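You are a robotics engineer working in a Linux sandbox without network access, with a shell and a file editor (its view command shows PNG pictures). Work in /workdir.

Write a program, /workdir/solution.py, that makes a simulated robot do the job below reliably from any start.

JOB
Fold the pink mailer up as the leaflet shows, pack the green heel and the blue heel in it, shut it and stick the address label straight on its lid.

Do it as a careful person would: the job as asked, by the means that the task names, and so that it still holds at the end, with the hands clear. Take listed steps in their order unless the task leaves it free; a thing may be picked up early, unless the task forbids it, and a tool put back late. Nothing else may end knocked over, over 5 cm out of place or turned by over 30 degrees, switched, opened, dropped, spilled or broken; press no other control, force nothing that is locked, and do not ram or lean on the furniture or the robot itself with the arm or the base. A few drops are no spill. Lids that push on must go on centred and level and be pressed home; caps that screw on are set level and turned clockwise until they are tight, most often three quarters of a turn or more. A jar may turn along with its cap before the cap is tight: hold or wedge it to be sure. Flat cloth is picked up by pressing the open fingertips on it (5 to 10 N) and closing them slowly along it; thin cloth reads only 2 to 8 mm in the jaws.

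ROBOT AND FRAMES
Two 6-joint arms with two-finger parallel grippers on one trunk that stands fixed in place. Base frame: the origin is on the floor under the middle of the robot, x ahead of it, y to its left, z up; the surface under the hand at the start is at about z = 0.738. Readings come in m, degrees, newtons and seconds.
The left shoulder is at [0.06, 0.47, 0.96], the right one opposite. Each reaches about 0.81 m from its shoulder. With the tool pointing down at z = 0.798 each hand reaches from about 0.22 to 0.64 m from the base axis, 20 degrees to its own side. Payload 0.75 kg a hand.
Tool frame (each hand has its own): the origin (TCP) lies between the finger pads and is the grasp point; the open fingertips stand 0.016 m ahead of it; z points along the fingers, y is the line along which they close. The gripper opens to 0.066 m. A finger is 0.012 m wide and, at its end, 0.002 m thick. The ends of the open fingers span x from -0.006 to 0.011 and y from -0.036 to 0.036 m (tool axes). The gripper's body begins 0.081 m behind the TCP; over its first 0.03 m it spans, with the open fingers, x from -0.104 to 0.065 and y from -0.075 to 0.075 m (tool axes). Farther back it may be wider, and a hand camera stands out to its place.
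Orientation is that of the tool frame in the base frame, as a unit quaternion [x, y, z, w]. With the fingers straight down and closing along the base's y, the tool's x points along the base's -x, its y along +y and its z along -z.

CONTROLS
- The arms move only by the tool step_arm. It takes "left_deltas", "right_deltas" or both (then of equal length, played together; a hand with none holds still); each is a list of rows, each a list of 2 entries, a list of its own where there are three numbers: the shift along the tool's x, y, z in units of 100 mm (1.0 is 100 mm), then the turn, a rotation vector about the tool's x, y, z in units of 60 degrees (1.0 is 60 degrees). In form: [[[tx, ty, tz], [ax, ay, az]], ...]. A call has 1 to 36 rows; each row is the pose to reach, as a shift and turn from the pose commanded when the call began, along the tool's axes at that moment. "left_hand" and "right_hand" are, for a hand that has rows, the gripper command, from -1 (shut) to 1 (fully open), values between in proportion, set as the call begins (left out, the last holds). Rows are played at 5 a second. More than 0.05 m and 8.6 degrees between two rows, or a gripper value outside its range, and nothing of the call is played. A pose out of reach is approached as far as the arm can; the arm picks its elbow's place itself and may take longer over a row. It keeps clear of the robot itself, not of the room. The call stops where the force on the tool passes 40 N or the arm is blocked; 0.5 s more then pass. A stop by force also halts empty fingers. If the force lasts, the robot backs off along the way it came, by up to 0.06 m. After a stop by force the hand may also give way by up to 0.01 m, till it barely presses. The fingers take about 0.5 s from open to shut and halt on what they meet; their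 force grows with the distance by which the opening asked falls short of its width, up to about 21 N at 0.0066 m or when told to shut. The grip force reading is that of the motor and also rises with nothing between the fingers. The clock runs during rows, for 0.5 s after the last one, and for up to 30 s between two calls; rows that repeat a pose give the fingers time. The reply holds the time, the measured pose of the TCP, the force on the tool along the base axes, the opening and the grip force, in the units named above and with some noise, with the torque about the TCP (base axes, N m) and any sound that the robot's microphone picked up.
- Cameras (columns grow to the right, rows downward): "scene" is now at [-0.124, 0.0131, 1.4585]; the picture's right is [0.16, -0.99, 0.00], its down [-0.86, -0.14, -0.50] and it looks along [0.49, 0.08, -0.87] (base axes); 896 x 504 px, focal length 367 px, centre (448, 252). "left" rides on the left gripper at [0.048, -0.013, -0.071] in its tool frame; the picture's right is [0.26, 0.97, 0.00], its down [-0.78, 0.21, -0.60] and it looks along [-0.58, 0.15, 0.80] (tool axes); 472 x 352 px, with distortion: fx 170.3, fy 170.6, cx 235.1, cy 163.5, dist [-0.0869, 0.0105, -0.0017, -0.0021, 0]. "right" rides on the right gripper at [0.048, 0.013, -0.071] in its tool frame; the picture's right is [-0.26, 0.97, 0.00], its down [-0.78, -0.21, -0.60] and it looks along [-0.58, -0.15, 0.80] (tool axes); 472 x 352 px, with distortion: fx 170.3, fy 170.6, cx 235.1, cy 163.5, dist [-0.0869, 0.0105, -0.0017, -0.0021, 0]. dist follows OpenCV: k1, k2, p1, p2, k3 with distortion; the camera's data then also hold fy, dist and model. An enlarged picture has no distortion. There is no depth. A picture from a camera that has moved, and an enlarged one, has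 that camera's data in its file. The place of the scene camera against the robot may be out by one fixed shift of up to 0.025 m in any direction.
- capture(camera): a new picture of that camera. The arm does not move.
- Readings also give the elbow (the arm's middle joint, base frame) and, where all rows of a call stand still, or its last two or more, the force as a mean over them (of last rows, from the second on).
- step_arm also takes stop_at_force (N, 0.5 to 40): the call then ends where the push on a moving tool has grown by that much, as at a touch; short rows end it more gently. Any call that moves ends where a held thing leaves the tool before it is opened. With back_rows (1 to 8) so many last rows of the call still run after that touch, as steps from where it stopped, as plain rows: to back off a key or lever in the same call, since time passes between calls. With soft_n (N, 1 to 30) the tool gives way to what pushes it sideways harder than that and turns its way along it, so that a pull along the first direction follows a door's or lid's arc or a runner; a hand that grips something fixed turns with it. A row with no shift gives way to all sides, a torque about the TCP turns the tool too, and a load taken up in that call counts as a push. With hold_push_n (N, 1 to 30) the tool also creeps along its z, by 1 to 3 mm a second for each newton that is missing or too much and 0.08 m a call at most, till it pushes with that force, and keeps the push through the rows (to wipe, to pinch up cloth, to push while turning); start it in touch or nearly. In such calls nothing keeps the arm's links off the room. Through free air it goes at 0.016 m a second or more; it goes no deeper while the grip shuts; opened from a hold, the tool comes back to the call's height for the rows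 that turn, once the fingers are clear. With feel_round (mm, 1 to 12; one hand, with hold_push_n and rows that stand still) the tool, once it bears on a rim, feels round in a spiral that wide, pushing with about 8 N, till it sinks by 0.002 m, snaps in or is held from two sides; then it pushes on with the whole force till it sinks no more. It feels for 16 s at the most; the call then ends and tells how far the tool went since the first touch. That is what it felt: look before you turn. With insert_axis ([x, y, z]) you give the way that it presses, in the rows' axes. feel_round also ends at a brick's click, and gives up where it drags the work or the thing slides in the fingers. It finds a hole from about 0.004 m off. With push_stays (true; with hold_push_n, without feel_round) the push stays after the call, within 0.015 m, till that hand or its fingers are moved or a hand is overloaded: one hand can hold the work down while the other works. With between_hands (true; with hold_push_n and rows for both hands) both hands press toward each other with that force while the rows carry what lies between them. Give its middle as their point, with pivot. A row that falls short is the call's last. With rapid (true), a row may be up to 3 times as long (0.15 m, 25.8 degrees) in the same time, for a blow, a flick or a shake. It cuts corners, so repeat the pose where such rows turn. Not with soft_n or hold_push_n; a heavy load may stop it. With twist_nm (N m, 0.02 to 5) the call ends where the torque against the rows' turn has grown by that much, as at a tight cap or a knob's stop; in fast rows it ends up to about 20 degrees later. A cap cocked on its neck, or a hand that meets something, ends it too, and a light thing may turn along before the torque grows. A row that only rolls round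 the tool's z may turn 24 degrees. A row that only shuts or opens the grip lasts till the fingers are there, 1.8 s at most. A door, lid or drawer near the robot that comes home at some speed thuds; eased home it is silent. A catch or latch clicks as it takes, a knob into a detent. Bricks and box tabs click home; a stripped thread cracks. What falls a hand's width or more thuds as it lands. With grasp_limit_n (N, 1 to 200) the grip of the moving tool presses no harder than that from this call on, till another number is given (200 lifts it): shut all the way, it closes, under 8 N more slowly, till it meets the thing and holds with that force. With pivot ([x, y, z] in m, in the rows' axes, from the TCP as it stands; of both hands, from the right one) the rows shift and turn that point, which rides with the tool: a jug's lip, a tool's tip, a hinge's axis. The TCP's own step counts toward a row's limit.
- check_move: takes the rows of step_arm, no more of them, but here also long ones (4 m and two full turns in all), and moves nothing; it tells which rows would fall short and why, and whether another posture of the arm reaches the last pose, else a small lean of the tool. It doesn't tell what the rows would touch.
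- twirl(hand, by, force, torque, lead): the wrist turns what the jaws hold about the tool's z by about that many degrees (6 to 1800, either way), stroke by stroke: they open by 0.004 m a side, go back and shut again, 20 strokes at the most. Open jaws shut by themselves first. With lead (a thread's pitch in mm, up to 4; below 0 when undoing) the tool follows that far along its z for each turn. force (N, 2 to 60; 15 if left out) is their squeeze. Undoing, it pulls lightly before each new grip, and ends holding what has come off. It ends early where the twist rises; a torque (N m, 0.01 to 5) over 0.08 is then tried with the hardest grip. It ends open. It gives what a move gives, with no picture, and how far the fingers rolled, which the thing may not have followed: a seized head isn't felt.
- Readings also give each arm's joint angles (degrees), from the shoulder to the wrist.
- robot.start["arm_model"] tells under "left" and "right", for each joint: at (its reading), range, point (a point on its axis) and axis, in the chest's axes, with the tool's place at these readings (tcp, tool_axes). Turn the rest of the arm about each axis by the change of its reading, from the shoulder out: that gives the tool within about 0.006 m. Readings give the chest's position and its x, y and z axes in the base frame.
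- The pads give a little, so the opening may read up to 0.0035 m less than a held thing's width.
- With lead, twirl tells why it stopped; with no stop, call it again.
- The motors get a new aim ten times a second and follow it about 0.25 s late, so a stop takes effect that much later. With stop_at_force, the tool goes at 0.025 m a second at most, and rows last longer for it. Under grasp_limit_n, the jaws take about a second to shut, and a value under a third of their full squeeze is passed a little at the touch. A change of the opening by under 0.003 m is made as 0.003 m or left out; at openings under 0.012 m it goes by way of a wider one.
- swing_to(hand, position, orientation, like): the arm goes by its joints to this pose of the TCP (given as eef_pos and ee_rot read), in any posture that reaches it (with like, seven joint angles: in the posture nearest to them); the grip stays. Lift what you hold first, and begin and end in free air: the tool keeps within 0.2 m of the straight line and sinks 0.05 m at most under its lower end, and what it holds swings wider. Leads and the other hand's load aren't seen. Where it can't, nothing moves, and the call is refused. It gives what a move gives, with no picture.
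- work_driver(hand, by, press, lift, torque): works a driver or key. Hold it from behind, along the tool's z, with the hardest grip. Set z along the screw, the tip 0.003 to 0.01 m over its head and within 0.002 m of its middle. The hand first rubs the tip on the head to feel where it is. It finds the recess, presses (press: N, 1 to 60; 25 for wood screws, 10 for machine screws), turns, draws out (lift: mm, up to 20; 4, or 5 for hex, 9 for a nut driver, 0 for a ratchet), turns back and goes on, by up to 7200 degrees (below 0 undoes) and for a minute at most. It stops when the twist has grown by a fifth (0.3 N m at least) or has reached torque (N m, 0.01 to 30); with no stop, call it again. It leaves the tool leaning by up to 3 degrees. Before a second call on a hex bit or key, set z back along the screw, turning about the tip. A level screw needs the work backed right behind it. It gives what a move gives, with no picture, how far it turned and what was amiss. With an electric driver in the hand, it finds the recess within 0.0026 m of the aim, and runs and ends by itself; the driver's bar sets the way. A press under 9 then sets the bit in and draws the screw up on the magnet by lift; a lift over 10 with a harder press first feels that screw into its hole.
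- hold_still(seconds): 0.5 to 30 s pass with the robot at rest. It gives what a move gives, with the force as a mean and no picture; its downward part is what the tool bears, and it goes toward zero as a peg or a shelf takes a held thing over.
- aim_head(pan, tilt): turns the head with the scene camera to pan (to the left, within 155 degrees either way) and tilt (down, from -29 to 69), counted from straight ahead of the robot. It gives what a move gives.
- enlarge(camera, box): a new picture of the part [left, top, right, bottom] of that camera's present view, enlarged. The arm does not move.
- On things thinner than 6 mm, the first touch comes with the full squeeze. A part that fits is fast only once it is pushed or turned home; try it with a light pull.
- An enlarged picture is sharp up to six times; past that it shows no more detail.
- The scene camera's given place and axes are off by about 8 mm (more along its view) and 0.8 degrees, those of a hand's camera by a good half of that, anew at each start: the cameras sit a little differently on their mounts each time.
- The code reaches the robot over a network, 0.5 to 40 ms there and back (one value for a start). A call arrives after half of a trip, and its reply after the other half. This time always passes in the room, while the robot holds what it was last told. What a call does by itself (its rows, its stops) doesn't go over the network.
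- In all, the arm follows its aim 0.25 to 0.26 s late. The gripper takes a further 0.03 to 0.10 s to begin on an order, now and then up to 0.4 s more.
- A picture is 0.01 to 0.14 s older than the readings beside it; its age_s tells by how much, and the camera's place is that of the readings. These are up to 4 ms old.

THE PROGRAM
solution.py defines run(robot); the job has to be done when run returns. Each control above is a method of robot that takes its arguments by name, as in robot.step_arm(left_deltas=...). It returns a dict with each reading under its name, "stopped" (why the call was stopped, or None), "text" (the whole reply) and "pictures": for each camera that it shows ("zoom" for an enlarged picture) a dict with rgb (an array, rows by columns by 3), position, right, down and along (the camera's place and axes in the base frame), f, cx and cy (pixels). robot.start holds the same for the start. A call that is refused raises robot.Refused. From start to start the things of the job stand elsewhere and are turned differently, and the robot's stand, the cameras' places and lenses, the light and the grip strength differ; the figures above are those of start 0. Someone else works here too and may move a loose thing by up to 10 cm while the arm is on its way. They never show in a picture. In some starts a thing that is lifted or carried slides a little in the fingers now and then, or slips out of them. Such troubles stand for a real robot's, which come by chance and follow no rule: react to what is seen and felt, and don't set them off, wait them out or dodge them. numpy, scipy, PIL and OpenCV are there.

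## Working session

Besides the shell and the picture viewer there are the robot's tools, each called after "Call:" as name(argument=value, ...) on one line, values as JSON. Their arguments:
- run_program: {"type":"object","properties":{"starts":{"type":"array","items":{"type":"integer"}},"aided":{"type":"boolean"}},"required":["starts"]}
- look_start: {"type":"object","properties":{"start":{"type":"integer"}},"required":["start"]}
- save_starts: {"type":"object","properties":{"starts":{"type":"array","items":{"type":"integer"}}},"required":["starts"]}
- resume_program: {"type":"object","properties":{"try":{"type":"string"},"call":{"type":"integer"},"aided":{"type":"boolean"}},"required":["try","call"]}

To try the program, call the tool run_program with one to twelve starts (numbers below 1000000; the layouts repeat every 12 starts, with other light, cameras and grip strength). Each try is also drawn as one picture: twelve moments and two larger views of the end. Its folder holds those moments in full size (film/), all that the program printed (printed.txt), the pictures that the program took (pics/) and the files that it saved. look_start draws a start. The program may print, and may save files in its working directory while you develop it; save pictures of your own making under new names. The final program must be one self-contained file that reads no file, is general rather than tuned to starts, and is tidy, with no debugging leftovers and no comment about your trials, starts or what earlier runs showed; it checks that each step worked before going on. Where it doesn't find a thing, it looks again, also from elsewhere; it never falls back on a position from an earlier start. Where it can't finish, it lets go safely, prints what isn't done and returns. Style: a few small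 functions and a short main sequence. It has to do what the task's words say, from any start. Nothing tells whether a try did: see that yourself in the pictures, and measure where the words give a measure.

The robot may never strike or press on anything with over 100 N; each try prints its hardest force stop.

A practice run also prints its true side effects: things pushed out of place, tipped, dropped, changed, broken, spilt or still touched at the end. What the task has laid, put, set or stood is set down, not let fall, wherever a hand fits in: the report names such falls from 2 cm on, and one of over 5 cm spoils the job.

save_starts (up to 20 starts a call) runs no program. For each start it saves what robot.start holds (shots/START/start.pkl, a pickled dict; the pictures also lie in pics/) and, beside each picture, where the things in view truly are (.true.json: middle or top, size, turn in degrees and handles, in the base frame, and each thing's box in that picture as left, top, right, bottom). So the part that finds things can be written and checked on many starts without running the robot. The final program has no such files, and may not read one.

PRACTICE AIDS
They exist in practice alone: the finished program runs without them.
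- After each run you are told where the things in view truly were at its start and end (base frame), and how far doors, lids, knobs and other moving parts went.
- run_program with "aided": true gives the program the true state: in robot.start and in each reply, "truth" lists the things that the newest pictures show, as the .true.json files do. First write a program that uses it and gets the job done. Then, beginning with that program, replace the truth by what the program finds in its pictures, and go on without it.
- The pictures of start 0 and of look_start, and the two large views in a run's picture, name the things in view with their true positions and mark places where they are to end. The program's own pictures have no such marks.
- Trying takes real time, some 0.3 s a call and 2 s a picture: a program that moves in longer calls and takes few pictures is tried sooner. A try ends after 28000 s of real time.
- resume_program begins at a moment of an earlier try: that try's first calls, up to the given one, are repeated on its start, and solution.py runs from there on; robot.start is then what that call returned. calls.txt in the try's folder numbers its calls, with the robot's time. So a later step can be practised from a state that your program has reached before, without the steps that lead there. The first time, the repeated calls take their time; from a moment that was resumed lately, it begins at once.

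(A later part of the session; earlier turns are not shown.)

```bash
cd /workdir/dev; cat p5_moves.py
```

```text
# ---------------------------------------------------------------- moves on the mailer

OPEN = 66


def sd(a):
    return np.sin(rad(a))


def cd(a):
    return np.cos(rad(a))


def up(T, mm):
    return pose((0, 0, mm / 1000)) @ T


def hand(frame, p, lean, close, finger=0, width=OPEN):
    """A tip pose in mm of the frame. The hand leans by (x, y) degrees; finger = +-1 puts that finger's tip at p."""
    M = turn(np.cross(Z, rad(vec(*lean[:2], 0)))) @ axes(-Z, close)
    return frame @ pose((vec(*p) - finger * width / 2 * M[:, 1]) / 1000, M)


def rest_pose(arm):
    return hand(np.eye(4), (300, -400 * arm.side, 1000), (0, 0), arm.side * X)


def aside(rig, arm, T):
    """T moved up and out to where the hand can turn clear of the mailer."""
    x, y, z = apply(inv(rig.box), T[:3, 3])
    return pose(apply(rig.box, vec(arm.side * max(arm.side * x, 0.2), min(y, 0.06), max(z, 0.15))), T[:3, :3])


def come(rig, arm, T, width=None):
    """Turns the hand, beside the mailer, the way that T has it."""
    rig.go(arm, aside(rig, arm, arm.goal), rest=0)
    rig.travel(arm, aside(rig, arm, T), None if width is None else width / 1000)


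def leave(rig, arm):
    """Lets go, draws the fingers back and takes the hand aside."""
    arm.push, arm.offset = np.zeros(3), np.zeros(3)
    if norm(aside(rig, arm, arm.goal) - arm.goal) > 0.02:
        if arm.squeeze > 3 and arm.width > 0.0005:
            rig.grip(arm, arm.width + 0.016)
        back = arm.goal @ pose((0, 0, -0.04))
        high = up(back, max(0, 110 - 1000 * (back - rig.box)[2, 3]))
        rig.go(arm, arm.goal, blend(arm.goal, back, 0.25), back, high, aside(rig, arm, high))


def bear(rig, arms, force):
    """Adjusts the downward push of hands that stand on the card."""
    for _ in range(4):
        arms = [arm for arm in arms if abs(arm.force[2] - force) > 3]
        for arm in arms:
            arm.push[2] -= 0.7 * (force - arm.force[2])
        if arms:
            rig.play({arm: [arm.goal] for arm in arms}, rest=2)


def press(rig, arm, T, force, width=OPEN, high=100):
    come(rig, arm, T, width)
    rig.go(arm, up(T, high), up(T, 6))
    rig.settle(arm)
    arm.push = vec(0, 0, -0.6 * force)
    rig.go(arm, T, step=0.002, rest=2)
    bear(rig, [arm], force)


def hold(rig, arm, x, y, lean, force=20, width=OPEN, flip=1):
    """Holds the card down with both fingertips."""
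    press(rig, arm, hand(rig.box, (x, y, 3.5 + 4.8 * sd(lean)), (arm.side * lean, 0), flip * arm.side * Y), force, width)


def lift_off(rig, arm, mm=100):
    arm.push = np.zeros(3)
    rig.go(arm, arm.goal, up(arm.goal, 10), up(arm.goal, mm))


def slide(rig, target, spot, lean=0):
    """Drags the mailer to target under the left fingertips, a short way at a time."""
    arm, start, force = rig.left, rig.box, 16
    press(rig, arm, hand(start, spot, (0, lean), X), force, high=70)
    legs = steps(start, target, 0.03, 10)
    for leg in range(legs):
        T = hand(blend(start, target, (leg + 1) / legs), spot, (0, lean), X)
        arm.push[:2] = 0.4 * force * unit(T[:2, 3] - arm.goal[:2, 3] + 1e-9)
        rig.go(arm, T, step=0.008, rest=0)
        rig.mark('leg', arm)
        bear(rig, [arm], force)
    rig.box = target


def prise(rig, arm, hinge, out, length, close, angle, force):
    """Lifts a flat flap by the friction of one fingertip that the gripper presses against its edge."""
    finger, holder, way = np.sign(close @ out), rig.other(arm), rig.box[:3, :3] @ out

    def at(a, gap, z=0):
        return hand(rig.box, hinge + (length * cd(a) + gap) * out + (length * sd(a) + z) * Z, 6 * out, close, finger)
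    come(rig, arm, at(0, 4), OPEN)
    rig.go(arm, at(0, 4, 90), at(0, 4, 6))
    rig.settle(arm)
    arm.push = -3 * Z
    rig.go(arm, at(0, 4), step=0.002)
    rig.mark('landed', arm)
    arm.push, holder.push[:2] = -2 * Z - force * way, force * way[:2]
    rig.play({arm: [at(0, 1.5)], holder: [holder.goal]})
    rig.grip(arm, 0, force=force)
    rig.mark('edge', *rig.arms)
    reached = 0
    for a in range(6, angle + 12, 6):
        arm.push = -force * (way * cd(a) + Z * sd(a))
        rig.go(arm, at(a, 1.5), step=0.002, rest=0)
        rig.mark(f'arc{a}', arm)
        if arm.width < 0.003 or arm.squeeze < 0.5:
            break
        reached = deg(np.arcsin(min(rig.fingertip(arm, finger)[2] / length, 1)))
        if reached > angle:
            break
    arm.push, holder.push[:2] = np.zeros(3), 0
    rig.play({arm: line(arm.goal, at(0, 6, length * sd(reached) + 5), 0.006), holder: [holder.goal]}, {arm: OPEN / 1000})
    return reached


def behind(hinge, out, length, a):
    """Where a fingertip stands to push a flap from behind at angle a."""
    if a < 90:
        depth = np.interp(a, (40, 90), (20, 10))
        return hinge + ((length + 1.5) * cd(a) + 1.5 * sd(a) - 0.3 * depth * cd(a)) * out + max(length * sd(a) - depth, 5) * Z
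    return hinge + ((length - 10) * cd(a) + 1.5 * sd(a)) * out + ((length - 10) * sd(a) + 1.5 - 1.5 * cd(a)) * Z


def pinch(rig, arm, least=0.5):
    rig.grip(arm, 0)
    rig.mark('pinch', arm)
    if arm.width < least / 1000:
        raise Failed(f'the {arm.name} fingers came up empty')


def grip_tuck(rig):
    arm, hinge = rig.left, vec(50, 220, 0)
    path = [hinge + (0, 60, 40), hinge + (0, 60, 6)] + [behind(hinge, Y, 54, a) for a in range(18, 80, 10)]
    path = [hand(rig.box, p, (0, 12), -Y, -1) for p in path]
    come(rig, arm, path[0], OPEN)
    rig.go(arm, up(path[0], 30))
    rig.go(arm, *path, step=0.008)
    rig.go(arm, hand(rig.box, hinge + (0, 32 * cd(78), 32 * sd(78)), (0, 12), -Y), grip=0, step=0.011)
    pinch(rig, arm)


def tuck_pose(rig, floor, back, tuck):
    """The pinch on the tuck flap at these angles of the floor (about its front crease), the back wall and the flap."""
    places = folded({FRONT: floor, BACK: back, TUCK: tuck})
    p = apply(inv(places[FRONT]), apply(places[TUCK], vec(50, 252, 1.5)) + places[BACK][:3, 1])
    return hand(rig.box, p, (0, 90 - floor - back - tuck), -Y)


def carry_tuck(rig, stages):
    rig.go(rig.left, *[tuck_pose(rig, *stage) for stage in stages], step=0.012)
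    rig.mark('carry', rig.left)


def press_crease(rig, arm, T, wall, seconds):
    """Presses the front (-1) or back (1) wall down until it stands at 150 degrees."""
    for force in range(24, 70, 5):
        arm.push = rig.box[:3, :3] @ vec(0, -0.3 * wall, -0.8) * force
        rig.go(arm, T, step=0.003)
        _, y, z = rig.fingertip(arm)
        if deg(np.arctan2(z - 1.5, wall * y - 54)) > 145.5 or norm(arm.force) > 32:
            break
    rig.note(rig.robot.hold_still(seconds=seconds))
    rig.mark(f'pressed{force}', arm)
    arm.push = np.zeros(3)


def behind_lid(rig, a, length=None):
    p = behind(vec(0, 54, 0), Y, length or np.interp(a, (95, 125), (166, 100)), a) + np.interp(a, (90, 120), (6, 0)) * Y
    return hand(rig.box, p, (0, np.interp(a, (80, 110), (0, 20))), -Y)


def flatten_back(rig):
    arm, at = rig.left, partial(behind_lid, rig)
    first = int(min(rig.angles[BACK] - 9, 70))
    come(rig, arm, up(at(52), 125), 0)
    rig.go(arm, up(at(52), 125))
    rig.go(arm, *map(at, (*range(first, 111, 10), 125)), at(130, 60), step=0.015)
    press_crease(rig, arm, at(148, 60), 1, 2)
    rig.go(arm, at(130, 60), *map(at, range(125, 69, -10)), up(at(70), 70))


def right_back(rig, arm):
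    """Stands the back wall upright by a push on the lid's wing."""
    def at(a, x=100):
        return hand(rig.box, (arm.side * x, 64 + 135 * cd(a), 135 * sd(a)), (arm.side * 26, 0), X)
    come(rig, arm, at(52, 165), 0)
    rig.go(arm, at(52, 165))
    rig.go(arm, *map(at, (52, 70, 94, 70)), at(70, 165), step=0.015)


def flatten_front(rig):
    arm, hinge = rig.right, vec(20, -54, 0)

    def at(a, width, z=0):
        return hand(rig.box, behind(hinge, -Y, 60, a) + z * Z, (arm.side * 25, -11), -Y, 1, width)
    start = pose(rig.box[:3, 1] * -0.003) @ at(10, OPEN, 1)
    come(rig, arm, start, OPEN)
    rig.go(arm, up(start, 90))
    if rig.angles[FRONT] < 40:
        rig.go(arm, up(start, 30))
        rig.settle(arm, 0.0015)
        rig.go(arm, start, *[at(a, OPEN) for a in range(20, 101, 10)], step=0.008)
        rig.mark('front up', arm)
        rig.go(arm, *[at(a, OPEN) for a in (80, 60, 40)], at(40, OPEN, 45))
    rig.go(arm, at(35, 0, 45), grip=0)
    rig.go(arm, at(35, 0, 15), *[at(a, 0, 4 * (a < 90)) for a in range(50, 131, 10)], step=0.008)
    press_crease(rig, arm, at(148, 0), -1, 2)
    rig.go(arm, *[at(a, 0) for a in range(130, 69, -20)], at(70, 0, 40))


# Along a back ear's swing: its angle, the hand's lean outward and backward, its twist, the fingertip's height and gap.
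BACK_EAR_WAY = np.transpose([(-30, 38, 2, 21, 23, 3), (-10, 38, 5, 18, 19, 3), (10, 38, 5, 14, 17, 4), (30, 38, 3, 8, 16, 5), (60, 38, -8, -6, 19, 7),
                             (90, 38, -16, -10, 23, 7), (120, 36, -24, -12, 28, 7), (150, 33, -28, -12, 32, 6), (175, 33, -29, -12, 33, 4)])


def back_ear_pose(frame, side, e):
    out, back, twist, z, gap = (np.interp(e, BACK_EAR_WAY[0], row) for row in BACK_EAR_WAY[1:])
    p = (side * (85 + 38 * cd(max(e, -10)) + gap * sd(e)), 54 - 38 * sd(e) + gap * cd(e), z)
    return hand(frame, p, (side * out, back), rz(rad(side * twist)) @ -Y, -1, 56)


def fold_back_ear(rig, arm):
    """Swings an ear right round, so that it springs back to square."""
    def at(e):
        return back_ear_pose(rig.box, arm.side, e)
    outside = pose(rig.box[:3, 0] * arm.side * 0.025) @ up(at(-30), 45)
    come(rig, arm, outside, 56)
    rig.go(arm, outside, at(-30))
    for angles in ((-10, 5, 20, 35), (50, 65, 80, 95), (110, 125, 140), (155, 175)):
        rig.go(arm, *map(at, angles), step=0.006)
        rig.mark(f'ear{angles[-1]}', arm)
    rig.go(arm, *map(at, range(160, 69, -15)), pose(rig.box[:3, 0] * arm.side * 0.06) @ up(at(70), 90))


def fold_front_ear(rig, arm):
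    """Pushes an ear round with the front finger, then squeezes it against the front wall with the rear one."""
    def at(x, y, z, finger=0, width=0, lean=28, twist=-10):
        return hand(rig.box, (arm.side * x, y, z), (arm.side * lean, -3), rz(rad(arm.side * twist)) @ -Y, finger, width)
    come(rig, arm, at(118, -84, 85, 1, 44), 44)
    rig.go(arm, at(118, -84, 85, 1, 44), at(118, -84, 16, 1, 44))
    rig.go(arm, *[at(x, y, 17, 1, 44) for x, y in ((124, -54), (117, -32), (104, -22), (91, -32))], step=0.006)
    rig.mark('ear a', arm)
    rig.grip(arm, 0, 2)
    rig.go(arm, at(93, -32, 24, twist=12), step=0.008)
    rig.grip(arm, 0.046, 2)
    rig.mark('opened', arm)
    rig.go(arm, at(91, -22, 28, -1, 46, 22, 10), at(55, -22, 33, -1, 46, 16, 0), step=0.008)
    rig.mark('ear b', arm)
    rig.go(arm, at(52, -52, 33, lean=16, twist=0), grip=0, step=0.004, rest=3)
    rig.mark('ear c', arm)


def let_go(rig, arm):
    rig.go(arm, pose(rig.box[:3, 1] * 0.01) @ arm.goal, grip=0.06)
    rig.go(arm, up(arm.goal, 60), step=0.015)


def carry_tray(rig, arm, *places):
    """Moves the pinched tray through places."""
    arm.push = np.zeros(3)
    rig.go(arm, *[B @ inv(rig.box) @ arm.goal for B in places], step=0.012)
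    rig.box = places[-1]


def set_down(rig, arm, place):
    carry_tray(rig, arm, up(place, 8))
    arm.push = -14 * Z
    rig.go(arm, up(arm.goal, -8), step=0.003, rest=2)
    rig.box = place


def start_side(rig, arm, place):
    """Lifts the tray, slips a finger under its side flap and bends that up."""
    out, hinge, holder = arm.side * X, vec(arm.side * 88.3, -15, 0), rig.other(arm)

    def at(p):
        return hand(place, p, 20 * out, rz(rad(-15 * arm.side)) @ X, arm.side)
    carry_tray(rig, holder, up(rig.box, 15), up(place, 35) @ pose(M=ry(rad(-6 * arm.side))))
    rig.mark('lifted', holder)
    rig.travel(arm, at(hinge + 140 * out + 130 * Z), grip=OPEN / 1000)
    rig.go(arm, at(hinge + 140 * out + 25 * Z), at(hinge + 118 * out + 25 * Z), step=0.015)
    rig.mark('under', arm)
    set_down(rig, holder, place)
    rig.mark('down', *rig.arms)
    rig.go(arm, *[at(behind(hinge, out, 126, a)) for a in range(20, 101, 10)], step=0.012)
    rig.mark('side up', *rig.arms)
    rig.go(arm, *[at(behind(hinge, out, 126, a) + z * Z) for a, z in ((70, 0), (50, 0), (50, 50))])


def fold_side(rig, arm):
    out, hinge = arm.side * X, vec(arm.side * 88.3, -15, 0)

    def raising(a, z=0):
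        return hand(rig.box, behind(hinge, out, 126, a) + z * Z, 26 * out, rz(rad(-25 * arm.side * cd(a))) @ X)

    def rolling(x, z, lean, width=OPEN):
        return hand(rig.box, (arm.side * x, -15, z), lean * out, X, -arm.side, width)
    come(rig, arm, raising(22, 90), 0)
    rig.go(arm, raising(22, 90), raising(22, 28), *[raising(a, -5) for a in range(50, 91, 10)], step=0.012)
    rig.mark('side up', arm)
    rig.go(arm, rolling(92, 102, 26), grip=OPEN / 1000, step=0.01)
    arm.push = -4 * Z
    for way in ([(76, 98, 26), (67, 85, 26)], [(65, 70, 24), (66, 56, 20)], [(60, 42, 16), (56, 28, 12)], [(60, 13, -5)]):
        rig.go(arm, *[rolling(*p) for p in way], step=0.006)
        rig.mark('roll', arm)
    arm.push = np.zeros(3)
    rig.go(arm, rolling(80, 15, -5, 10), grip=0, rest=4)
    rig.mark('squeezed', arm)
    x = arm.side * rig.fingertip(arm)[0] - 5
    clicks = rig.clicks
    for _ in range(4):
        arm.push = -8 * Z
        rig.go(arm, rolling(x, 14, -11, 10), grip=0, rest=3)
        rig.mark('rocked', arm)
        if rig.clicks > clicks:
            break
        rig.grip(arm, 0, force=5)
        rig.go(arm, rolling(x, 14, 5, 10))
        rig.grip(arm, 0)
    arm.push = np.zeros(3)
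    rig.go(arm, rolling(x, 14, 0, 10))


def seat_side(rig, arm):
    x = rig.fingertip(arm)[0]

    def at(inward, y, z, twist):
        return hand(rig.box, (x - arm.side * inward, y, z), (0, 0), rz(rad(-arm.side * twist)) @ X)
    rig.go(arm, at(0, -15, 74, 0), grip=0.03, step=0.015)
    rig.go(arm, at(2, -30, 71, 40), grip=0, rest=2)
    rig.settle(arm)
    arm.push = -24 * Z
    rig.go(arm, at(2, -30, 64, 40), step=0.003, rest=3)
    rig.mark('seat', arm)
    lift_off(rig, arm, 20)


def on_panel(rig, name, angles):
    """The frame in which a panel keeps the coordinates it has in the flat blank."""
    T = folded(angles)[name]
    return rig.box @ pose(T[:3, 3] / 1000, T[:3, :3])


def wing_pose(rig, side, lid, wing, back=0, lean=15):
    frame = on_panel(rig, ('wing', side), {('back', 0): 88, ('lid', 0): lid, ('wing', side): wing})
    ahead = np.interp(lid, (10, 54), (20, 13))
    M = ry(rad(0.02 * side * wing)) @ axes(vec(-side * sd(ahead), -cd(ahead), sd(lean) * sd(wing)), side * Z)
    return frame @ pose((vec(side * 109, 183, 1.5) - back * M[:, 2]) / 1000, M)


def tuck_wings(rig):
    def both(*stages, grip=None, rest=1):
        rig.play({arm: [wing_pose(rig, arm.side, *stage) for stage in stages] for arm in rig.arms}, grip and dict.fromkeys(rig.arms, grip), rest)
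    for arm in rig.arms:
        come(rig, arm, wing_pose(rig, arm.side, 0, 0, 50), 40)
        rig.go(arm, wing_pose(rig, arm.side, 0, 0, 50))
    both(*[(0, 0, back) for back in (35, 20, 10, 0)])
    both((0, 0), grip=1e-9, rest=3)
    rig.mark('wings', *rig.arms)
    both(*[(0, wing) for wing in range(5, 51, 5)], rest=0)
    for arm in rig.arms:
        arm.push = -4 * arm.side * rig.box[:3, 0]
    both(*[(0, wing) for wing in range(53, 99, 5)])
    rig.mark('bent', *rig.arms)
    for arm in rig.arms:
        arm.push[2] = -5
    both(*[(lid, 98) for lid in (*range(3, 19, 3), *range(22, 55, 4))])
    rig.mark('lid', *rig.arms)
    left, right = rig.arms

    def leave(arm, lean):
        arm.push = np.zeros(3)
        rig.play({arm: [wing_pose(rig, arm.side, 50, 88, back, lean) for back in (0, 0, 0, 10, 25, 40, 55)]}, {arm: 0.016})
        rig.mark('out', *rig.arms)
        rig.go(arm, pose(arm.side * 0.03 * rig.box[:3, 0]) @ up(arm.goal, 30), step=0.015)
        rig.mark('left', *rig.arms)

    def on_lid(z):
        return hand(rig.box, (10, -12, z), (25, 0), Y)
    left.push = -4 * Z
    right.push = np.zeros(3)
    rig.play({left: [wing_pose(rig, -1, 50, 88, 0, lean) for lean in (10, 5, 0)], right: [wing_pose(rig, 1, 50, 88)]})
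    rig.mark('straight', *rig.arms)
    leave(right, 15)
    come(rig, right, on_lid(190), 0)
    rig.go(right, on_lid(190), on_lid(150))
    rig.go(right, on_lid(114), step=0.008)
    rig.shot('on lid', *rig.arms)
    leave(left, 0)
    right.push = -6 * Z
    rig.go(right, on_lid(88), step=0.006)
    rig.mark('pressed', right)
    right.push = np.zeros(3)
    rig.go(right, on_lid(150), step=0.012)
    rig.go(right, on_lid(200))
    rig.go(right, aside(rig, right, right.goal))


def bend_tuck(rig, lid, tuck):
    """Pushes the tuck flap's edge toward the lid's hinge with the side of the shut fingers."""
    arm = rig.right

    def at(lid, tuck, gap=0):
        p = apply(folded({('back', 0): 90, ('lid', 0): lid, ('tuck', 0): tuck})['tuck', 0], vec(6, 274, 0))
        return hand(rig.box, p, (25, np.interp(tuck, (30, 110), (12, -10))), Y) @ pose(vec(0, -8.5 - 0.9 * gap, 15 - 0.4 * gap) / 1000)
    come(rig, arm, at(lid, tuck, 35), 0)
    rig.go(arm, at(lid, tuck, 35), at(lid, tuck, 10))
    arm.push = rig.box[:3, :3] @ vec(0, 4, -2)
    rig.go(arm, at(lid, tuck), at(lid, tuck + 20), at(48, 60), at(48, 80), at(47, 100), at(45, 124), step=0.007)
    rig.mark('tuck', *rig.arms)
    arm.push = np.zeros(3)
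    rig.go(arm, at(47, 100), at(47, 70), at(47, 60, 25), step=0.01)
    rig.go(arm, up(arm.goal, 50))


def tuck_in(rig):
    """Rolls the tuck flap under with the front finger while the rear one brings the lid down."""
    arm = rig.right

    def at(y, z, lean):
        return hand(rig.box, (6, y + rig.fingertip(rig.left)[1] - 58.3, z), (25, lean), Y, -1, 50)
    rig.go(arm, at(-62, 165, 0), grip=0.05)
    arm.push = rig.box[:3, :3] @ vec(0, 3, -2)
    rig.go(arm, at(-63, 126, -4), at(-54, 106, -8), at(-35, 99, -12), step=0.008)
    rig.mark('rolled', *rig.arms)
    rig.go(arm, at(-35, 99, -12))
    rig.settle(arm, 0.003)
    rig.mark('settled', *rig.arms)
    arm.push[2] = -5
    rig.go(arm, at(-37, 82, -12), at(-46, 70, -12), step=0.005)
    rig.mark('close', *rig.arms)
    arm.push, arm.offset = np.zeros(3), np.zeros(3)
    rig.go(arm, at(-52, 80, -12), at(-54, 100, -12), at(-54, 135, 0), step=0.012)


def shut_lid(rig):
    left, right = rig.arms
    stop = [hand(rig.box, (0, y, z), (-35, 24), -Y) for y, z in ((79, 125), (79, 45), (59, 45))]
    come(rig, left, stop[0], 0)
    rig.go(left, *stop)
    bend_tuck(rig, rig.angles[LID], rig.angles[TUCK])
    tuck_in(rig)
    rig.mark('free', right)
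    rig.go(right, hand(rig.box, (6, -30, 125), (25, 0), Y), grip=0)
    rig.go(right, up(right.goal, -45), step=0.008)
    right.push = -16 * Z
    rig.go(right, up(right.goal, -15), step=0.004, rest=3)
    rig.mark('shut', right)
    lift_off(rig, right)
    rig.go(left, *stop[::-1], aside(rig, left, stop[0]))
```

```bash
cd /workdir/dev; cat p6_job.py
```

```text
# ---------------------------------------------------------------- folding

def station(rig, x, y):
    return flat_pose(x, y, -np.pi / 2, rig.box[2, 3])


def near(A, B, mm=8, degrees=4):
    return norm((A - B)[:2, 3]) < mm / 1000 and abs(yaw_of(inv(A) @ B)) < rad(degrees)


def lift_tuck(rig):
    hold(rig, rig.right, 45, 128, 36, 28)
    prise(rig, rig.left, vec(40, 220, 0), Y, 54, -Y, 45, 12)


def crack_walls(rig):
    """With the tuck flap as a handle, bends the back wall up, then tips the floor up against the front wall."""
    left, right = rig.arms
    if rig.angles.get(BACK, 0) < 35:
        hold(rig, right, 141, 18, 30, 24)
        grip_tuck(rig)
        carry_tuck(rig, [(0, 5, 73), (0, 15, 66), (0, 30, 55), (0, 45, 42), (0, 62, 30), (0, 75, 20), (0, 90, 10), (0, 105, 0),
                         (0, 120, -10), (0, 134, -20), (0, 110, 5), (0, 90, 20), (0, 75, 30), (0, 64, 33)])
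        leave(rig, right)
    else:
        T = tuck_pose(rig, 0, rig.angles[BACK], 15)
        come(rig, left, T @ pose((0, 0, -0.07)), OPEN)
        rig.go(left, T @ pose((0, 0, -0.07)), T)
        pinch(rig, left)
    rig.box = station(rig, 0.368, 0.18)
    carry_tuck(rig, [(0, 60, 33)])
    look(rig, {BACK: 56})
    hold(rig, right, 60, -76, 28, 26, 24)
    carry_tuck(rig, [(10, 62, 30), (20, 62, 25), (35, 62, 15), (54, 62, 5), (35, 62, 15), (20, 62, 25)])
    lift_off(rig, right, 50)
    carry_tuck(rig, [(10, 62, 30), (0, 62, 35)])
    rig.grip(left, OPEN / 1000)
    rig.go(left, up(left.goal, 50))


def hold_side(rig, arm):
    hold(rig, arm, arm.side * 168, 0, 18, 30)


def raise_back(rig):
    hold_side(rig, rig.right)
    flatten_back(rig)


def turn_back_ear(rig, arm):
    hold_side(rig, rig.other(arm))
    if rig.angles[BACK] < 82:
        right_back(rig, arm)
    fold_back_ear(rig, arm)


def raise_front(rig):
    hold_side(rig, rig.left)
    flatten_front(rig)


def turn_front_ear(rig, arm):
    hold_side(rig, rig.other(arm))
    fold_front_ear(rig, arm)
    let_go(rig, arm)


def grip_tray(rig, arm):
    """The left hand takes the front wall, the right one the finished right wall."""
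    T = hand(rig.box, (-40, -52, 33), (-16, -3), -Y) if arm is rig.left else hand(rig.box, (85, -15, 14), (0, 0), X)
    come(rig, arm, T, 36)
    rig.go(arm, up(T, 70))
    rig.go(arm, T, step=0.015)
    pinch(rig, arm)


def shut_side(rig, arm):
    holder, place = rig.other(arm), station(rig, 0.35, 0.12)
    grip_tray(rig, holder)
    if rig.angles.get(('outer', arm.side), 0) < 20:
        start_side(rig, arm, station(rig, 0.36, 0.19) if arm is rig.right else place)
    if rig.box is not place:
        carry_tray(rig, holder, up(rig.box, 12))
        set_down(rig, holder, place)
    if arm is rig.right:
        right_back(rig, arm)
    rig.go(arm, aside(rig, arm, arm.goal))
    look(rig, {('outer', arm.side): 35, BACK: 88})
    fold_side(rig, arm)
    seat_side(rig, arm)
    leave(rig, arm)


# ---------------------------------------------------------------- heels

PARKING = [(0.36, 0.5), (0.46, 0.5), (0.5, 0.41), (0.28, 0.51)]


def find_heel(rig, colour):
    return seek(rig, rig.left, f'the {colour} heel', partial(heels_in, colour=colour, table=rig.box[2, 3]))


def heel_grasp(arm, heel):
    """The handiest grasp, across the heel's width if the gripper then clears the robot, the leaflet and the wall."""
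    def cost(T):
        rail, block = apply(T, np.array([(0, -0.08, -0.1), (0, 0.08, -0.1)])), apply(T, vec(-0.11, 0, -0.12))
        x, y, _ = np.vstack([rail, block]).max(0)
        cramped = max(0, 0.2 - rail[:, 0].min()) + max(0, x - 0.58) + max(0, y - 0.6)
        return 200 * cramped + 3 * abs(T[:3, 1] @ heel[:3, 0]) + abs(arm.posture(T)[5] + 1)
    return min((hand(heel @ pose(M=rz(k * np.pi / 2)), (0, 0, 7), (0, -7), X) for k in range(4)), key=cost)


def take_heel(rig, colour):
    arm, heel = rig.left, find_heel(rig, colour)
    for _ in range(4):
        rig.travel(arm, up(heel_grasp(arm, heel), 110), OPEN / 1000)
        rig.go(arm, up(arm.goal, -65), rest=2)
        seen = heels_in(rig.from_hand(arm), colour, rig.box[2, 3])
        rig.mark(f'heel seen {[np.round((T - heel)[:2, 3] * 1000) for T in seen]}')
        if seen and near(seen[0], heel, 12, 360):
            break
        rig.travel(arm, rest_pose(arm))
        heel = find_heel(rig, colour)
    grasp = heel_grasp(arm, seen[0] if seen else heel)
    rig.travel(arm, up(grasp, 25))
    rig.settle(arm, 0.0015)
    rig.go(arm, grasp, step=0.008)
    pinch(rig, arm, 40)
    rig.go(arm, up(grasp, 30), step=0.01)


def put_heel(rig, T):
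    """Lowers the heel until it rests on something, and lets it go."""
    arm = rig.left
    for height in (22, 13, 6, 0):
        rig.go(arm, up(T, height), step=0.01 if height > 20 else 0.004)
        if rig.miss(arm)[2] > 0.004:
            break
    rig.mark('placed', arm)
    rig.grip(arm, arm.width + 0.009)
    rig.go(arm, up(T, 40), step=0.015)


def in_the_way(rig, colour):
    x, y, _ = find_heel(rig, colour)[:3, 3]
    return not (y > 0.47 or (y > 0.38 and x > 0.48))


def park_heel(rig, colour):
    other = [T for name in HUES if name != colour for T in heels_in(rig.scene(TABLE), name, rig.box[2, 3])]
    spot = next(p for p in PARKING if all(norm(T[:2, 3] - p) > 0.085 for T in other))
    take_heel(rig, colour)
    T = heel_grasp(rig.left, flat_pose(*spot, 0, rig.box[2, 3]))
    rig.travel(rig.left, up(T, 40))
    put_heel(rig, T)
    rig.travel(rig.left, rest_pose(rig.left))


def pack_heel(rig, colour, x):
    arm = rig.left
    take_heel(rig, colour)
    T = hand(rig.box, (x, -5, 10), (0, -7), X)
    over = pose(-0.008 * rig.box[:3, 1]) @ up(T, 80)
    outside = pose(aside(rig, arm, over)[:3, 3] - 0.06 * Z, rz(rad(25)) @ over[:3, :3])
    rig.travel(arm, up(outside, -45))
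    rig.go(arm, outside, over, up(T, 40))
    put_heel(rig, T)
    rig.go(arm, over, outside)
    rig.travel(arm, rest_pose(arm))


def packed(rig, colour):
    view = rig.scene(region(rig.box, (-100, 100), (-60, 60), (0, 60)))
    points = view.on_level(np.argwhere(coloured(view, colour))[:, ::-1], rig.box[2, 3] + 0.022)
    inside = (abs(apply(inv(rig.box), points)[:, :2]) < (0.079, 0.052)).all(1).sum()
    return inside * (norm((view.camera - rig.box)[:3, 3]) * 1000 / view.f) ** 2 > 400


# ---------------------------------------------------------------- the label

def corner(label, bend, back=0):
    """The pinch on the label's near right corner, bent up by so many degrees."""
    M = axes(vec(-sd(35), cd(35), 0), -Z)
    return label @ pose((0, -0.0117, 0), rx(rad(-bend))) @ pose((vec(30, -10, 0) - back * M[:, 2]) / 1000, M)


def label_place(rig):
    return rig.box @ pose((0.012, 0, 0.0625), rx(rad(2)))


def peel_label(rig):
    arm, find = rig.right, partial(labels_in, z=rig.box[2, 3] + 0.0755)
    rig.travel(arm, rest_pose(arm))
    for _ in range(3):
        label = seek(rig, arm, 'the label', find)
        rig.travel(arm, up(corner(label, 30, 30), 90), 0.024)
        rig.go(arm, up(corner(label, 30, 30), 12), rest=2)
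        seen = next(find(rig.from_hand(arm)), None)
        rig.mark(f'label seen {seen is not None and np.round((seen - label)[:2, 3] * 1000)}')
        if seen is not None and near(seen, label, 5):
            break
        rig.travel(arm, rest_pose(arm))
    rig.go(arm, corner(label, 30, 30))
    rig.settle(arm, 0.001)
    rig.go(arm, up(corner(label, 30), -2), step=0.006)
    rig.settle(arm, 0.001)
    rig.go(arm, corner(label, 30), grip=0, rest=3)
    for x, z in ((-2, 8), (-5, 18), (-5, 70)):
        rig.go(arm, corner(label @ pose((x / 1000, 0, z / 1000)), 30), step=0.005)
        rig.mark('peel', arm)
        if rig.miss(arm)[2] < -0.012:
            rig.go(arm, corner(label, 30), corner(label, 30, 40), grip=0.024, step=0.004)
            raise Failed('the label does not peel')


def dab(rig, arm, x, y, width):
    T = hand(label_place(rig), (x, y, 3), (35 * arm.side, 0), Y)
    arm.push = np.zeros(3)
    rig.go(arm, up(arm.goal, 10), up(T, 14), up(T, 6), grip=width / 1000, step=0.012, rest=0)
    arm.push = -8 * Z
    rig.go(arm, T, step=0.003, rest=3)
    rig.mark('dab', arm)


def label_on_lid(rig, height=0):
    place = label_place(rig)
    found = labels_in(rig.scene(region(place, (-90, 80), (-55, 55), (0, 10))), place[2, 3] + height / 1000)
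    return next((T for T in found if near(T, place, 25, 30)), None)


def stick_label(rig):
    left, right = rig.arms
    peel_label(rig)

    def held(place, tilt, height=0):
        return corner(up(place, height) @ pose((0, 0.035, 0), rx(rad(-tilt))) @ pose((0, -0.035, 0)), 34 - tilt)
    place = up(label_place(rig), 2)
    rig.go(right, held(place, 34, 60), held(place, 34, 20))
    rig.go(right, *[held(place, tilt) for tilt in (34, 18, 4)], step=0.005)
    rig.settle(right)
    seen = label_on_lid(rig, 6)
    rig.mark(f'laid {seen is not None and (np.round((seen - place)[:2, 3] * 1000), deg(yaw_of(inv(place) @ seen)))}', right)
    if seen is not None and not near(seen, place, 5, 3):
        rig.go(right, flat_pose(*place[:2, 3], yaw_of(place), seen[2, 3]) @ inv(seen) @ right.goal, step=0.004)
    come(rig, left, hand(place, (0, 0, 0), (-35, 0), Y), 24)
    rig.go(left, hand(place, (-30, 12, 40), (-35, 0), Y))
    for x, y, width in ((-8, 12, 24), (-28, 0, 46), (-28, 0, 0), (0, 12, 24)):
        dab(rig, left, x, y, width)
    rig.go(right, right.goal @ pose((0, -0.004, 0)), grip=0.008, rest=3)
    rig.go(right, right.goal @ pose((0, 0, -0.035)), step=0.003)
    leave(rig, right)
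    for x, y, width in ((28, 12, 24), (0, -23, 10), (28, -23, 10)):
        dab(rig, left, x, y, width)


# ---------------------------------------------------------------- the job

def attempt(rig, what, step, done=None, expected=(), spare=18, tries=3):
    """Runs a step until a look shows it done: by default, till the expected creases are within spare degrees."""
    for _ in range(tries):
        try:
            step(rig)
        except (Failed, rig.robot.Refused) as trouble:
            print(f'{what}: {trouble}')
            rig.halt()
        for arm in rig.arms:
            leave(rig, arm)
        look(rig, expected)
        if done() if done else all(rig.angles[name] > angle - spare for name, angle in expected.items()):
            return rig.passed(what)
    raise Failed(what)


def bring(rig, x, y, spot):
    place = station(rig, x, y)
    if not near(rig.box, place):
        attempt(rig, 'placing the mailer', partial(slide, target=place, spot=spot), lambda: near(rig.box, place), tries=4)


def prepare(rig):
    survey(rig, np.random.default_rng(1))
    rig.passed('survey')


def clear_table(rig):
    for colour in HUES:
        if in_the_way(rig, colour):
            attempt(rig, f'moving the {colour} heel aside', partial(park_heel, colour=colour), lambda: not in_the_way(rig, colour))
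    look(rig)
    bring(rig, 0.245, 0.13, (0, 80, 3.5))


def job(rig):
    yield prepare,
    yield clear_table,
    yield attempt, 'lifting the tuck flap', lift_tuck, None, {TUCK: 19}, 7
    yield attempt, 'creasing the walls', crack_walls, None, {FRONT: 18, BACK: 55}, 8
    yield attempt, 'the back wall', raise_back, None, {BACK: 87, ('back ear', -1): -12, ('back ear', 1): -12}, 14
    for arm in rig.arms:
        yield attempt, f'the {arm.name} back ear', partial(turn_back_ear, arm=arm), None, {('back ear', arm.side): 80, BACK: 70}
    yield attempt, 'the front wall', raise_front, None, {FRONT: 82, ('front ear', -1): -8, ('front ear', 1): -8}, 12
    for arm in rig.arms[::-1]:
        yield attempt, f'the {arm.name} front ear', partial(turn_front_ear, arm=arm), None, {('front ear', arm.side): 90}, 25
    for arm in rig.arms[::-1]:
        yield attempt, f'the {arm.name} side', partial(shut_side, arm=arm), None, {(kind, arm.side): 90 for kind in ('outer', 'top', 'inner')}
    for colour, x in zip(HUES, (28, -28)):
        yield attempt, f'packing the {colour} heel', partial(pack_heel, colour=colour, x=x), partial(packed, rig, colour)
    yield attempt, "the lid's wings", tuck_wings, None, {LID: 46, TUCK: 15, ('wing', -1): 85, ('wing', 1): 85}
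    yield attempt, 'shutting the lid', shut_lid, None, {LID: 91, TUCK: 89}, 8
    yield bring, 0.4, 0.09, (0, 0, 62.5)
    yield attempt, 'the label', stick_label, lambda: label_on_lid(rig) is not None
```

```bash
cd /workdir/dev; cat d_dev.py x_common.py dry.py clash.py build.py show.sh
```

```text
# ---------------------------------------------------------------- DEV
import pickle, base64, zlib, time
np.set_printoptions(precision=1, suppress=True, linewidth=200)
_print = print


def print(*a):
    with open('log.txt', 'a') as f:
        _print(*a, file=f)


def ints(v): return '(' + ','.join(str(int(round(x))) for x in v) + ')'


NAMES = ['front wall', 'back wall', 'lid', 'tuck flap'] + [s + ' ' + n for s in ('left', 'right') for n in ('front ear', 'back ear', 'outer wall', 'wall top', 'inner wall', 'lid wing')]
SHORT = ['F', 'B', 'L', 'T'] + [s + n for s in 'lr' for n in ('fe', 'be', 'o', 't', 'i', 'w')]


PIV = {'': (0, 0), ' front wall': (0, -54), ' back wall': (0, 54), ' right outer wall': (88.3, 0), ' left outer wall': (-88.3, 0)}
CEN = {' front wall': (0, -84), ' lid': (0, 167.6), ' right outer wall': (118.75, 0), ' left outer wall': (-118.75, 0), ' right inner wall': (185, 0), ' left inner wall': (-185, 0), ' back wall': (0, 84.65)}


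def true_box(reply):
    tr = {t['name']: t for t in reply.get('truth') or []}
    if 'pink mailer' not in tr: return None
    m = tr['pink mailer']
    pairs = [(v, tr['pink mailer' + k].get('pivot', m['centre'])[:2]) for k, v in PIV.items() if 'pink mailer' + k in tr]
    pairs += [(v, tr['pink mailer' + k]['centre'][:2]) for k, v in CEN.items() if 'pink mailer' + k in tr and abs(tr['pink mailer' + k]['centre'][2] - m['centre'][2]) < .0015 and abs(tr['pink mailer' + k]['now']) < 2]
    A, B = np.array(pairs, float).transpose(1, 0, 2)
    x = least_squares(lambda x: np.r_[(A @ rz(x[2])[:2, :2].T + x[:2] - B * 1000).ravel(), deg(x[2]) - m['yaw']], vec(*m['centre'][:2], rad(m['yaw']) / 1000) * 1000).x
    return flat_pose(x[0] / 1000, x[1] / 1000, x[2], m['centre'][2] - 0.0015)


class DevRig(Rig):
    calls = 0
    log = []
    verbose = False

    def trace(self, plans, reply):
        self.log.append(({a.name: (a.q.copy(), a.aim.copy(), a.way.copy(), a.command.copy(), a.offset.copy(), a.force.copy()) for a in plans}))
        for l in reply['text'].split('\n'):
            if not l.startswith(('left_', 'right_', 'chest', 'head', 'clock', 'right joints', 'left joints')):
                print('   !', l[:150])

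    def say(self, tag, *arms, truth=True):
        s = tag
        B = inv(self.box)
        for a in arms:
            s += f' | {a.name[0]} {ints(apply(B, a.tip()[:3, 3]) * 1000)} m{ints(B[:3, :3] @ self.miss(a) * 1000)} F{ints(B[:3, :3] @ a.force)} w{a.width * 1000:.1f} g{getattr(a, "squeeze", 0)}'
        if truth:
            tr = {t['name'].replace('pink mailer ', ''): t for t in self.reply.get('truth') or []}
            s += ' | ' + ' '.join(f"{k}{tr[n]['now']:.0f}" for n, k in zip(NAMES, SHORT) if n in tr and abs(tr[n]["now"]) > 1.6 and (k in "LT" or abs(tr[n]["now"] - 90) > 2.6))
            if 'pink mailer' in tr:
                m = tr['pink mailer']
                if 'lid' not in tr and 'right lid wing' in tr:
                    w = tr['right lid wing']; c = apply(inv(true_box(self.reply)), vec(*w['centre'])) * 1000
                    s += f" L~{deg(np.arctan2(55 - c[1], c[2] - 62.8) - np.arctan2(23.2 * np.sin(rad(w['now'])), 53)):.0f}"
                E = B @ true_box(self.reply)
                s += f" | off {E[0, 3] * 1000:.1f} {E[1, 3] * 1000:.1f} {deg(np.arctan2(E[1, 0], E[0, 0])):.1f}" + (f" t{m['tilt']}" if m['tilt'] else '')
        print(s)

    quiet = ()
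    seen_q = []

    def run(self, routes, grips=None, rest=1):
        for a, r in routes.items(): DevRig.seen_q += [(a.name[0], *deg(q)) for q in r]
        super().run(routes, grips, rest)

    def joints_report(self, tag):
        for n in 'lr':
            Q = np.array([q[1:] for q in DevRig.seen_q if q[0] == n])
            if len(Q): print('#', tag, n, 'q3>%.0f |q4|<%.0f q5 %.0f..%.0f q6 %.0f..%.0f q2<%.0f' % (Q[:, 2].min(), abs(Q[:, 3]).max(), Q[:, 4].min(), Q[:, 4].max(), Q[:, 5].min(), Q[:, 5].max(), Q[:, 1].max()))
        DevRig.seen_q = []

    def mark(self, tag, *arms):
        if not tag.startswith(self.quiet): self.say(tag, *arms)

    def locate(self, tag='look', at=(0, 40, 40), w=130):
        if type(self.robot._r).__name__ == 'Fake': return self.joints_report(tag)
        self.shot(tag, at=at, w=w); retrue(self)

    def shot(self, tag, *arms, at=(0, 40, 40), w=110, cam='scene'):
        if cam == 'scene':
            u = self.scene.pixels(apply(inv(self.scene.camera) @ self.box, vec(*at) / 1000))
            v = self.picture('scene', (u[0] - w, u[1] - w * 9 / 16, u[0] + w, u[1] + w * 9 / 16))
        else:
            v = self.picture(cam)
        DevRig.n = getattr(DevRig, 'n', 0) + 1
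        cv2.imwrite(f's{DevRig.n:02d}_{tag.replace(" ", "_")}.jpg', v.rgb[..., ::-1].astype(np.uint8))
        self.say(tag, *arms)
        return v

    def save(self, name):
        state = {k: v for k, v in self.__dict__.items() if k not in ('robot', 'reply')}
        if 'scene' in state:
            self.scene.rgb = None
        pickle.dump(zlib.compress(pickle.dumps({k: ({'_obj': type(v).__name__, **v.__dict__} if hasattr(v, '__dict__') else v) for k, v in state.items() if k != 'arms'})), open(f'state_{name}.pkl', 'wb'))
        _print('STATE', name, 'after call', self.robot.count)

    def load(self):
        for k, v in pickle.loads(zlib.decompress(base64.b64decode(STATE))).items():
            if isinstance(v, dict) and '_obj' in v:
                o = globals()[v['_obj']].__new__(globals()[v['_obj']])
                o.__dict__.update({a: b for a, b in v.items() if a != '_obj'})
                v = o
            setattr(self, k, v)
        self.arms = (self.left, self.right)
        for a in self.arms:
            a.servo = getattr(a, 'servo', SERVO.copy())
            a.offset = getattr(a, 'offset', np.zeros(3)); a.push = getattr(a, 'push', np.zeros(3))
            a.goal = getattr(a, 'goal', a.tip(a.aim))
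        if type(self.robot._r).__name__ == 'Fake':
            self.robot._r.attach(self)


class Counted:
    def __init__(self, robot, count=0):
        self._r, self.count, self.start, self.Refused = robot, count, robot.start, robot.Refused

    def __getattr__(self, k):
        f = getattr(self._r, k)

        def call(**kw):
            self.count += 1
            return f(**kw)
        return call


def at(rig, p, point, close, finger=0, width=0.0):
    """Tip pose in box mm; finger = +-1 puts that finger's tip at p."""
    M = axes(vec(*point), vec(*close))
    return rig.box @ pose(vec(*p) / 1000 - finger * width / 2 * M[:, 1], M)




def guarded(body):
    def run(robot):
        rig = DevRig(Counted(robot, COUNT))
        if STATE: rig.load()
        try:
            body(rig, *rig.arms)
        except (Failed, robot.Refused) as e:
            print('FAILED', e)
            if type(robot).__name__ == 'Fake': raise
            rig.shot('failed', *rig.arms)
        pickle.dump(rig.log, open('log.pkl', 'wb'))
    return run

def Bv(rig, *v): return rig.box[:3, :3] @ vec(*v)
def tipof(rig, A, finger=0): return apply(inv(rig.box) @ A.tip(), vec(0, finger * A.width / 2, 0)) * 1000
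def retrue(rig):
    b = true_box(rig.reply)
    if b is None: print('# no truth'); return
    b[2, 3] = rig.box[2, 3]; rig.box = b
def home(arm):
    return pose((0.30, -0.40 * arm.side, 1.0), axes(vec(0, 0, -1), vec(0, 1, 0)))

def lookflat(rig, A):
    v = rig.picture(A.name)
    cam = A.tool(A.q, A.error) @ small(A.error[12:]) @ inv(fk(A.side, A.q)) @ v.camera
    b = true_box(rig.reply)
    seen, share = fit_flat(v, inv(cam) @ (rig.box if b is None else b))
    T = cam @ seen
    rig.box = flat_pose(*T[:2, 3], np.arctan2(T[1, 0], T[0, 0]), rig.box[2, 3])
    print('look', round(share, 2), T[:3, 3] * 1000, round(deg(np.arctan2(T[1, 0], T[0, 0])), 1))

KEYS = [('front', 0), ('back', 0), ('lid', 0), ('tuck', 0)] + [(k, s) for s in (-1, 1) for k in ('front ear', 'back ear', 'outer', 'top', 'inner', 'wing')]
def true_angles(rig):
    tr = {t['name'].replace('pink mailer ', ''): t for t in rig.reply.get('truth') or []}
    rig.ang = {**getattr(rig, 'ang', {}), **{k: tr[n]['now'] for n, k in zip(NAMES, KEYS) if n in tr}}
    if 'lid' not in tr and 'right lid wing' in tr and 'pink mailer' in tr:
        w = tr['right lid wing']; c = apply(inv(true_box(rig.reply)), vec(*w['centre'])) * 1000
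        rig.ang['lid', 0] = deg(np.arctan2(55 - c[1], c[2] - 62.8) - np.arctan2(23.2 * np.sin(rad(w['now'])), 53))
    return rig.ang
def onpanel(rig, A, finger, name):
    b = true_box(rig.reply)
    if b is None: b = rig.box
    b[2, 3] = rig.box[2, 3]
    return apply(inv(folded(true_angles(rig))[name]), apply(inv(b) @ A.tip(), vec(0, finger * A.width / 2, 0)) * 1000)
"""Runs solution.py on a kinematic stand-in, to catch reach and coding errors."""
import sys, os, pickle, numpy as np, importlib.util
os.makedirs('/tmp/dry',exist_ok=True); os.chdir('/tmp/dry'); os.system('rm -f /tmp/dry/*')
spec=importlib.util.spec_from_file_location('sol','/workdir/solution.py'); S=importlib.util.module_from_spec(spec); sys.modules['sol']=S; spec.loader.exec_module(S)
class Fake:
    Refused=ValueError
    start=pickle.load(open('/workdir/shots/3/start.pkl','rb'))
    rows=0
    def attach(self,rig): self.rig=rig
    def reply(self):
        r={'stopped':None,'text':''}
        for a in self.rig.arms:
            T=S.fk(a.side,a.aim); n=a.name
            r.update({n+'_eef_pos':T[:3,3],n+'_ee_rot':S.Rotation.from_matrix(T[:3,:3]).as_quat(),n+'_joint angles':np.insert(S.deg(a.aim),2,0),n+'_width':a.width,n+'_ft_force':[0,0,0],n+'_mean force':[0,0,0],n+'_grip_force':0})
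        return r
    def step_arm(self,**k):
        for a in self.rig.arms:
            if a.name+'_hand' in k: a.width=max((k[a.name+'_hand']+1)*.033,.002)
        self.rows+=3+max(len(v) for n,v in k.items() if 'deltas' in n); return self.reply()
    def __getattr__(self,k): return lambda **kw: self.reply()
    def enlarge(self,**k): return {'pictures':{'zoom':self.start['pictures']['scene']},'text':''}
f=Fake(); S.run(f); print('dry ok, s',f.rows/5); os.system("grep -h 'CLASH\\|^#' log.txt 2>/dev/null | head -%s"%(sys.argv[1] if len(sys.argv)>1 else 20))
"""Offline clearance of the gripper from the mailer's panels (mm)."""
from lib import *
from builtins import print
def boxpts(lo,hi,s=5):
    return np.stack(np.meshgrid(*[np.linspace(a,b,int((b-a)/s)+2) for a,b in zip(lo,hi)]),-1).reshape(-1,3)
def gripper(side,w):
    parts={}
    for f in (1,-1):
        P=[]
        for d in np.r_[0:62:2.,65:98:4]:
            h=4.8+min(d,60)*.364; a=w/2+d*.087; b=w/2+2+min(d,60)*.445
            P.append(boxpts((-h,a,-d),(h,b,-d),3))
        P.append(boxpts((-37,w/2+6,-97),(30,w/2+26,-78)))
        parts[f'f{f:+d}']=np.vstack(P)*(1,f,1)
    r=boxpts((-27,-75,-125),(20,75,-97)); r[:,0]=-3.5+(r[:,0]+3.5)*np.interp(abs(r[:,1]),(30,75),(1.42,.92))
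    parts['rail']=r; parts['body']=boxpts((-34,-30,-230),(27,30,-125),8)
    parts['cam']=boxpts((39,side*14.5-11,-106),(62,side*14.5+11,-83))
    parts['block']=np.vstack([boxpts((-108,-22,-140),(-62,22,-105)),boxpts((-62,-10,-150),(-30,10,-125))])
    return parts
def gaps(T,side,w,angles,below=6):
    """T: tip pose in the mailer's frame (m)."""
    out=[]; places=folded(angles)
    for pn,P in gripper(side,w).items():
        P=P@T[:3,:3].T+T[:3,3]*1000
        if P[:,2].min()<below+3: out.append(f'{pn}/floor {P[:,2].min()-3:.0f}')
        for name,(_,_,_,C) in PANELS.items():
            if apply(places[name],C)[:,2].max()<2: continue
            Q=apply(inv(places[name]),P); C=cv2.convexHull(C[:,:2].astype(np.float32))[:,0].astype(float)
            E=np.roll(C,-1,0)-C; N=E[:,::-1]*(1,-1)/norm(E,axis=1,keepdims=True); N*=np.sign(((C-C.mean(0))*N).sum(1))[:,None]
            inpl=((Q[:,None,:2]-C)*N).sum(2).max(1); d=np.hypot(np.maximum(inpl,0),np.maximum(abs(Q[:,2]-1.5)-1.5,0)); k=d.argmin(); g=d[k]
            h=Q[inpl<0,2]-1.5
            if g<2.5 and len(h) and h.max()>-1.5 and h.min()<1.5:
                g=-min(h.max()+1.5,1.5-h.min(),-inpl[abs(Q[:,2]-1.5)<4].min())
                k=np.flatnonzero(inpl<0)[h.argmax() if h.max()<-h.min() else h.argmin()]
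            if g<below: out.append(f"{pn}/{name[0].replace(' ','')}{'l r'[name[1]+1].strip()} {g:.0f}@z{P[k,2]:.0f}")
    return '; '.join(out)
"""build.py exp.py [run_dir state_name]: concatenates the parts into ../solution.py"""
import sys, glob, base64, pickle, re, os
os.chdir(os.path.dirname(os.path.abspath(__file__)))
src=''.join(open(f).read() for f in sorted(glob.glob('p[0-9]*_*.py'),key=lambda f:f.split('_')[0].ljust(4,'0')))+open('d_dev.py').read()+open('x_common.py').read()
if len(sys.argv)>2:
    run=sys.argv[2]
    n=re.findall(rf'STATE {sys.argv[3]} after call (\d+)',open(f'../runs/{run}/printed.txt').read())[-1]
    src+=f"\nSTATE={base64.b64encode(pickle.load(open(f'../runs/{run}/state_{sys.argv[3]}.pkl','rb')))!r}\nCOUNT={n}\n"
    print('resume',run,'call',n)
else: src+="\nSTATE=None\nCOUNT=0\n"
open('lib.py','w').write(src)
open('../solution.py','w').write(src+open(sys.argv[1]).read())
#!/bin/bash
# show.sh [cols] [width] [glob]: log and montage of the newest run
cd /workdir; d=runs/$(ls -t runs | head -1); echo $d; cut -c1-230 $d/log.txt 2>/dev/null; grep -A12 Traceback $d/printed.txt | tail -4
rm -f pics/m.png; ls $d/s[0-9]*.jpg >/dev/null 2>&1 && python3 dev/mont.py pics/m.png ${1:-4} ${2:-420} $(ls $d/${3:-s[0-9]*}.jpg)
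```

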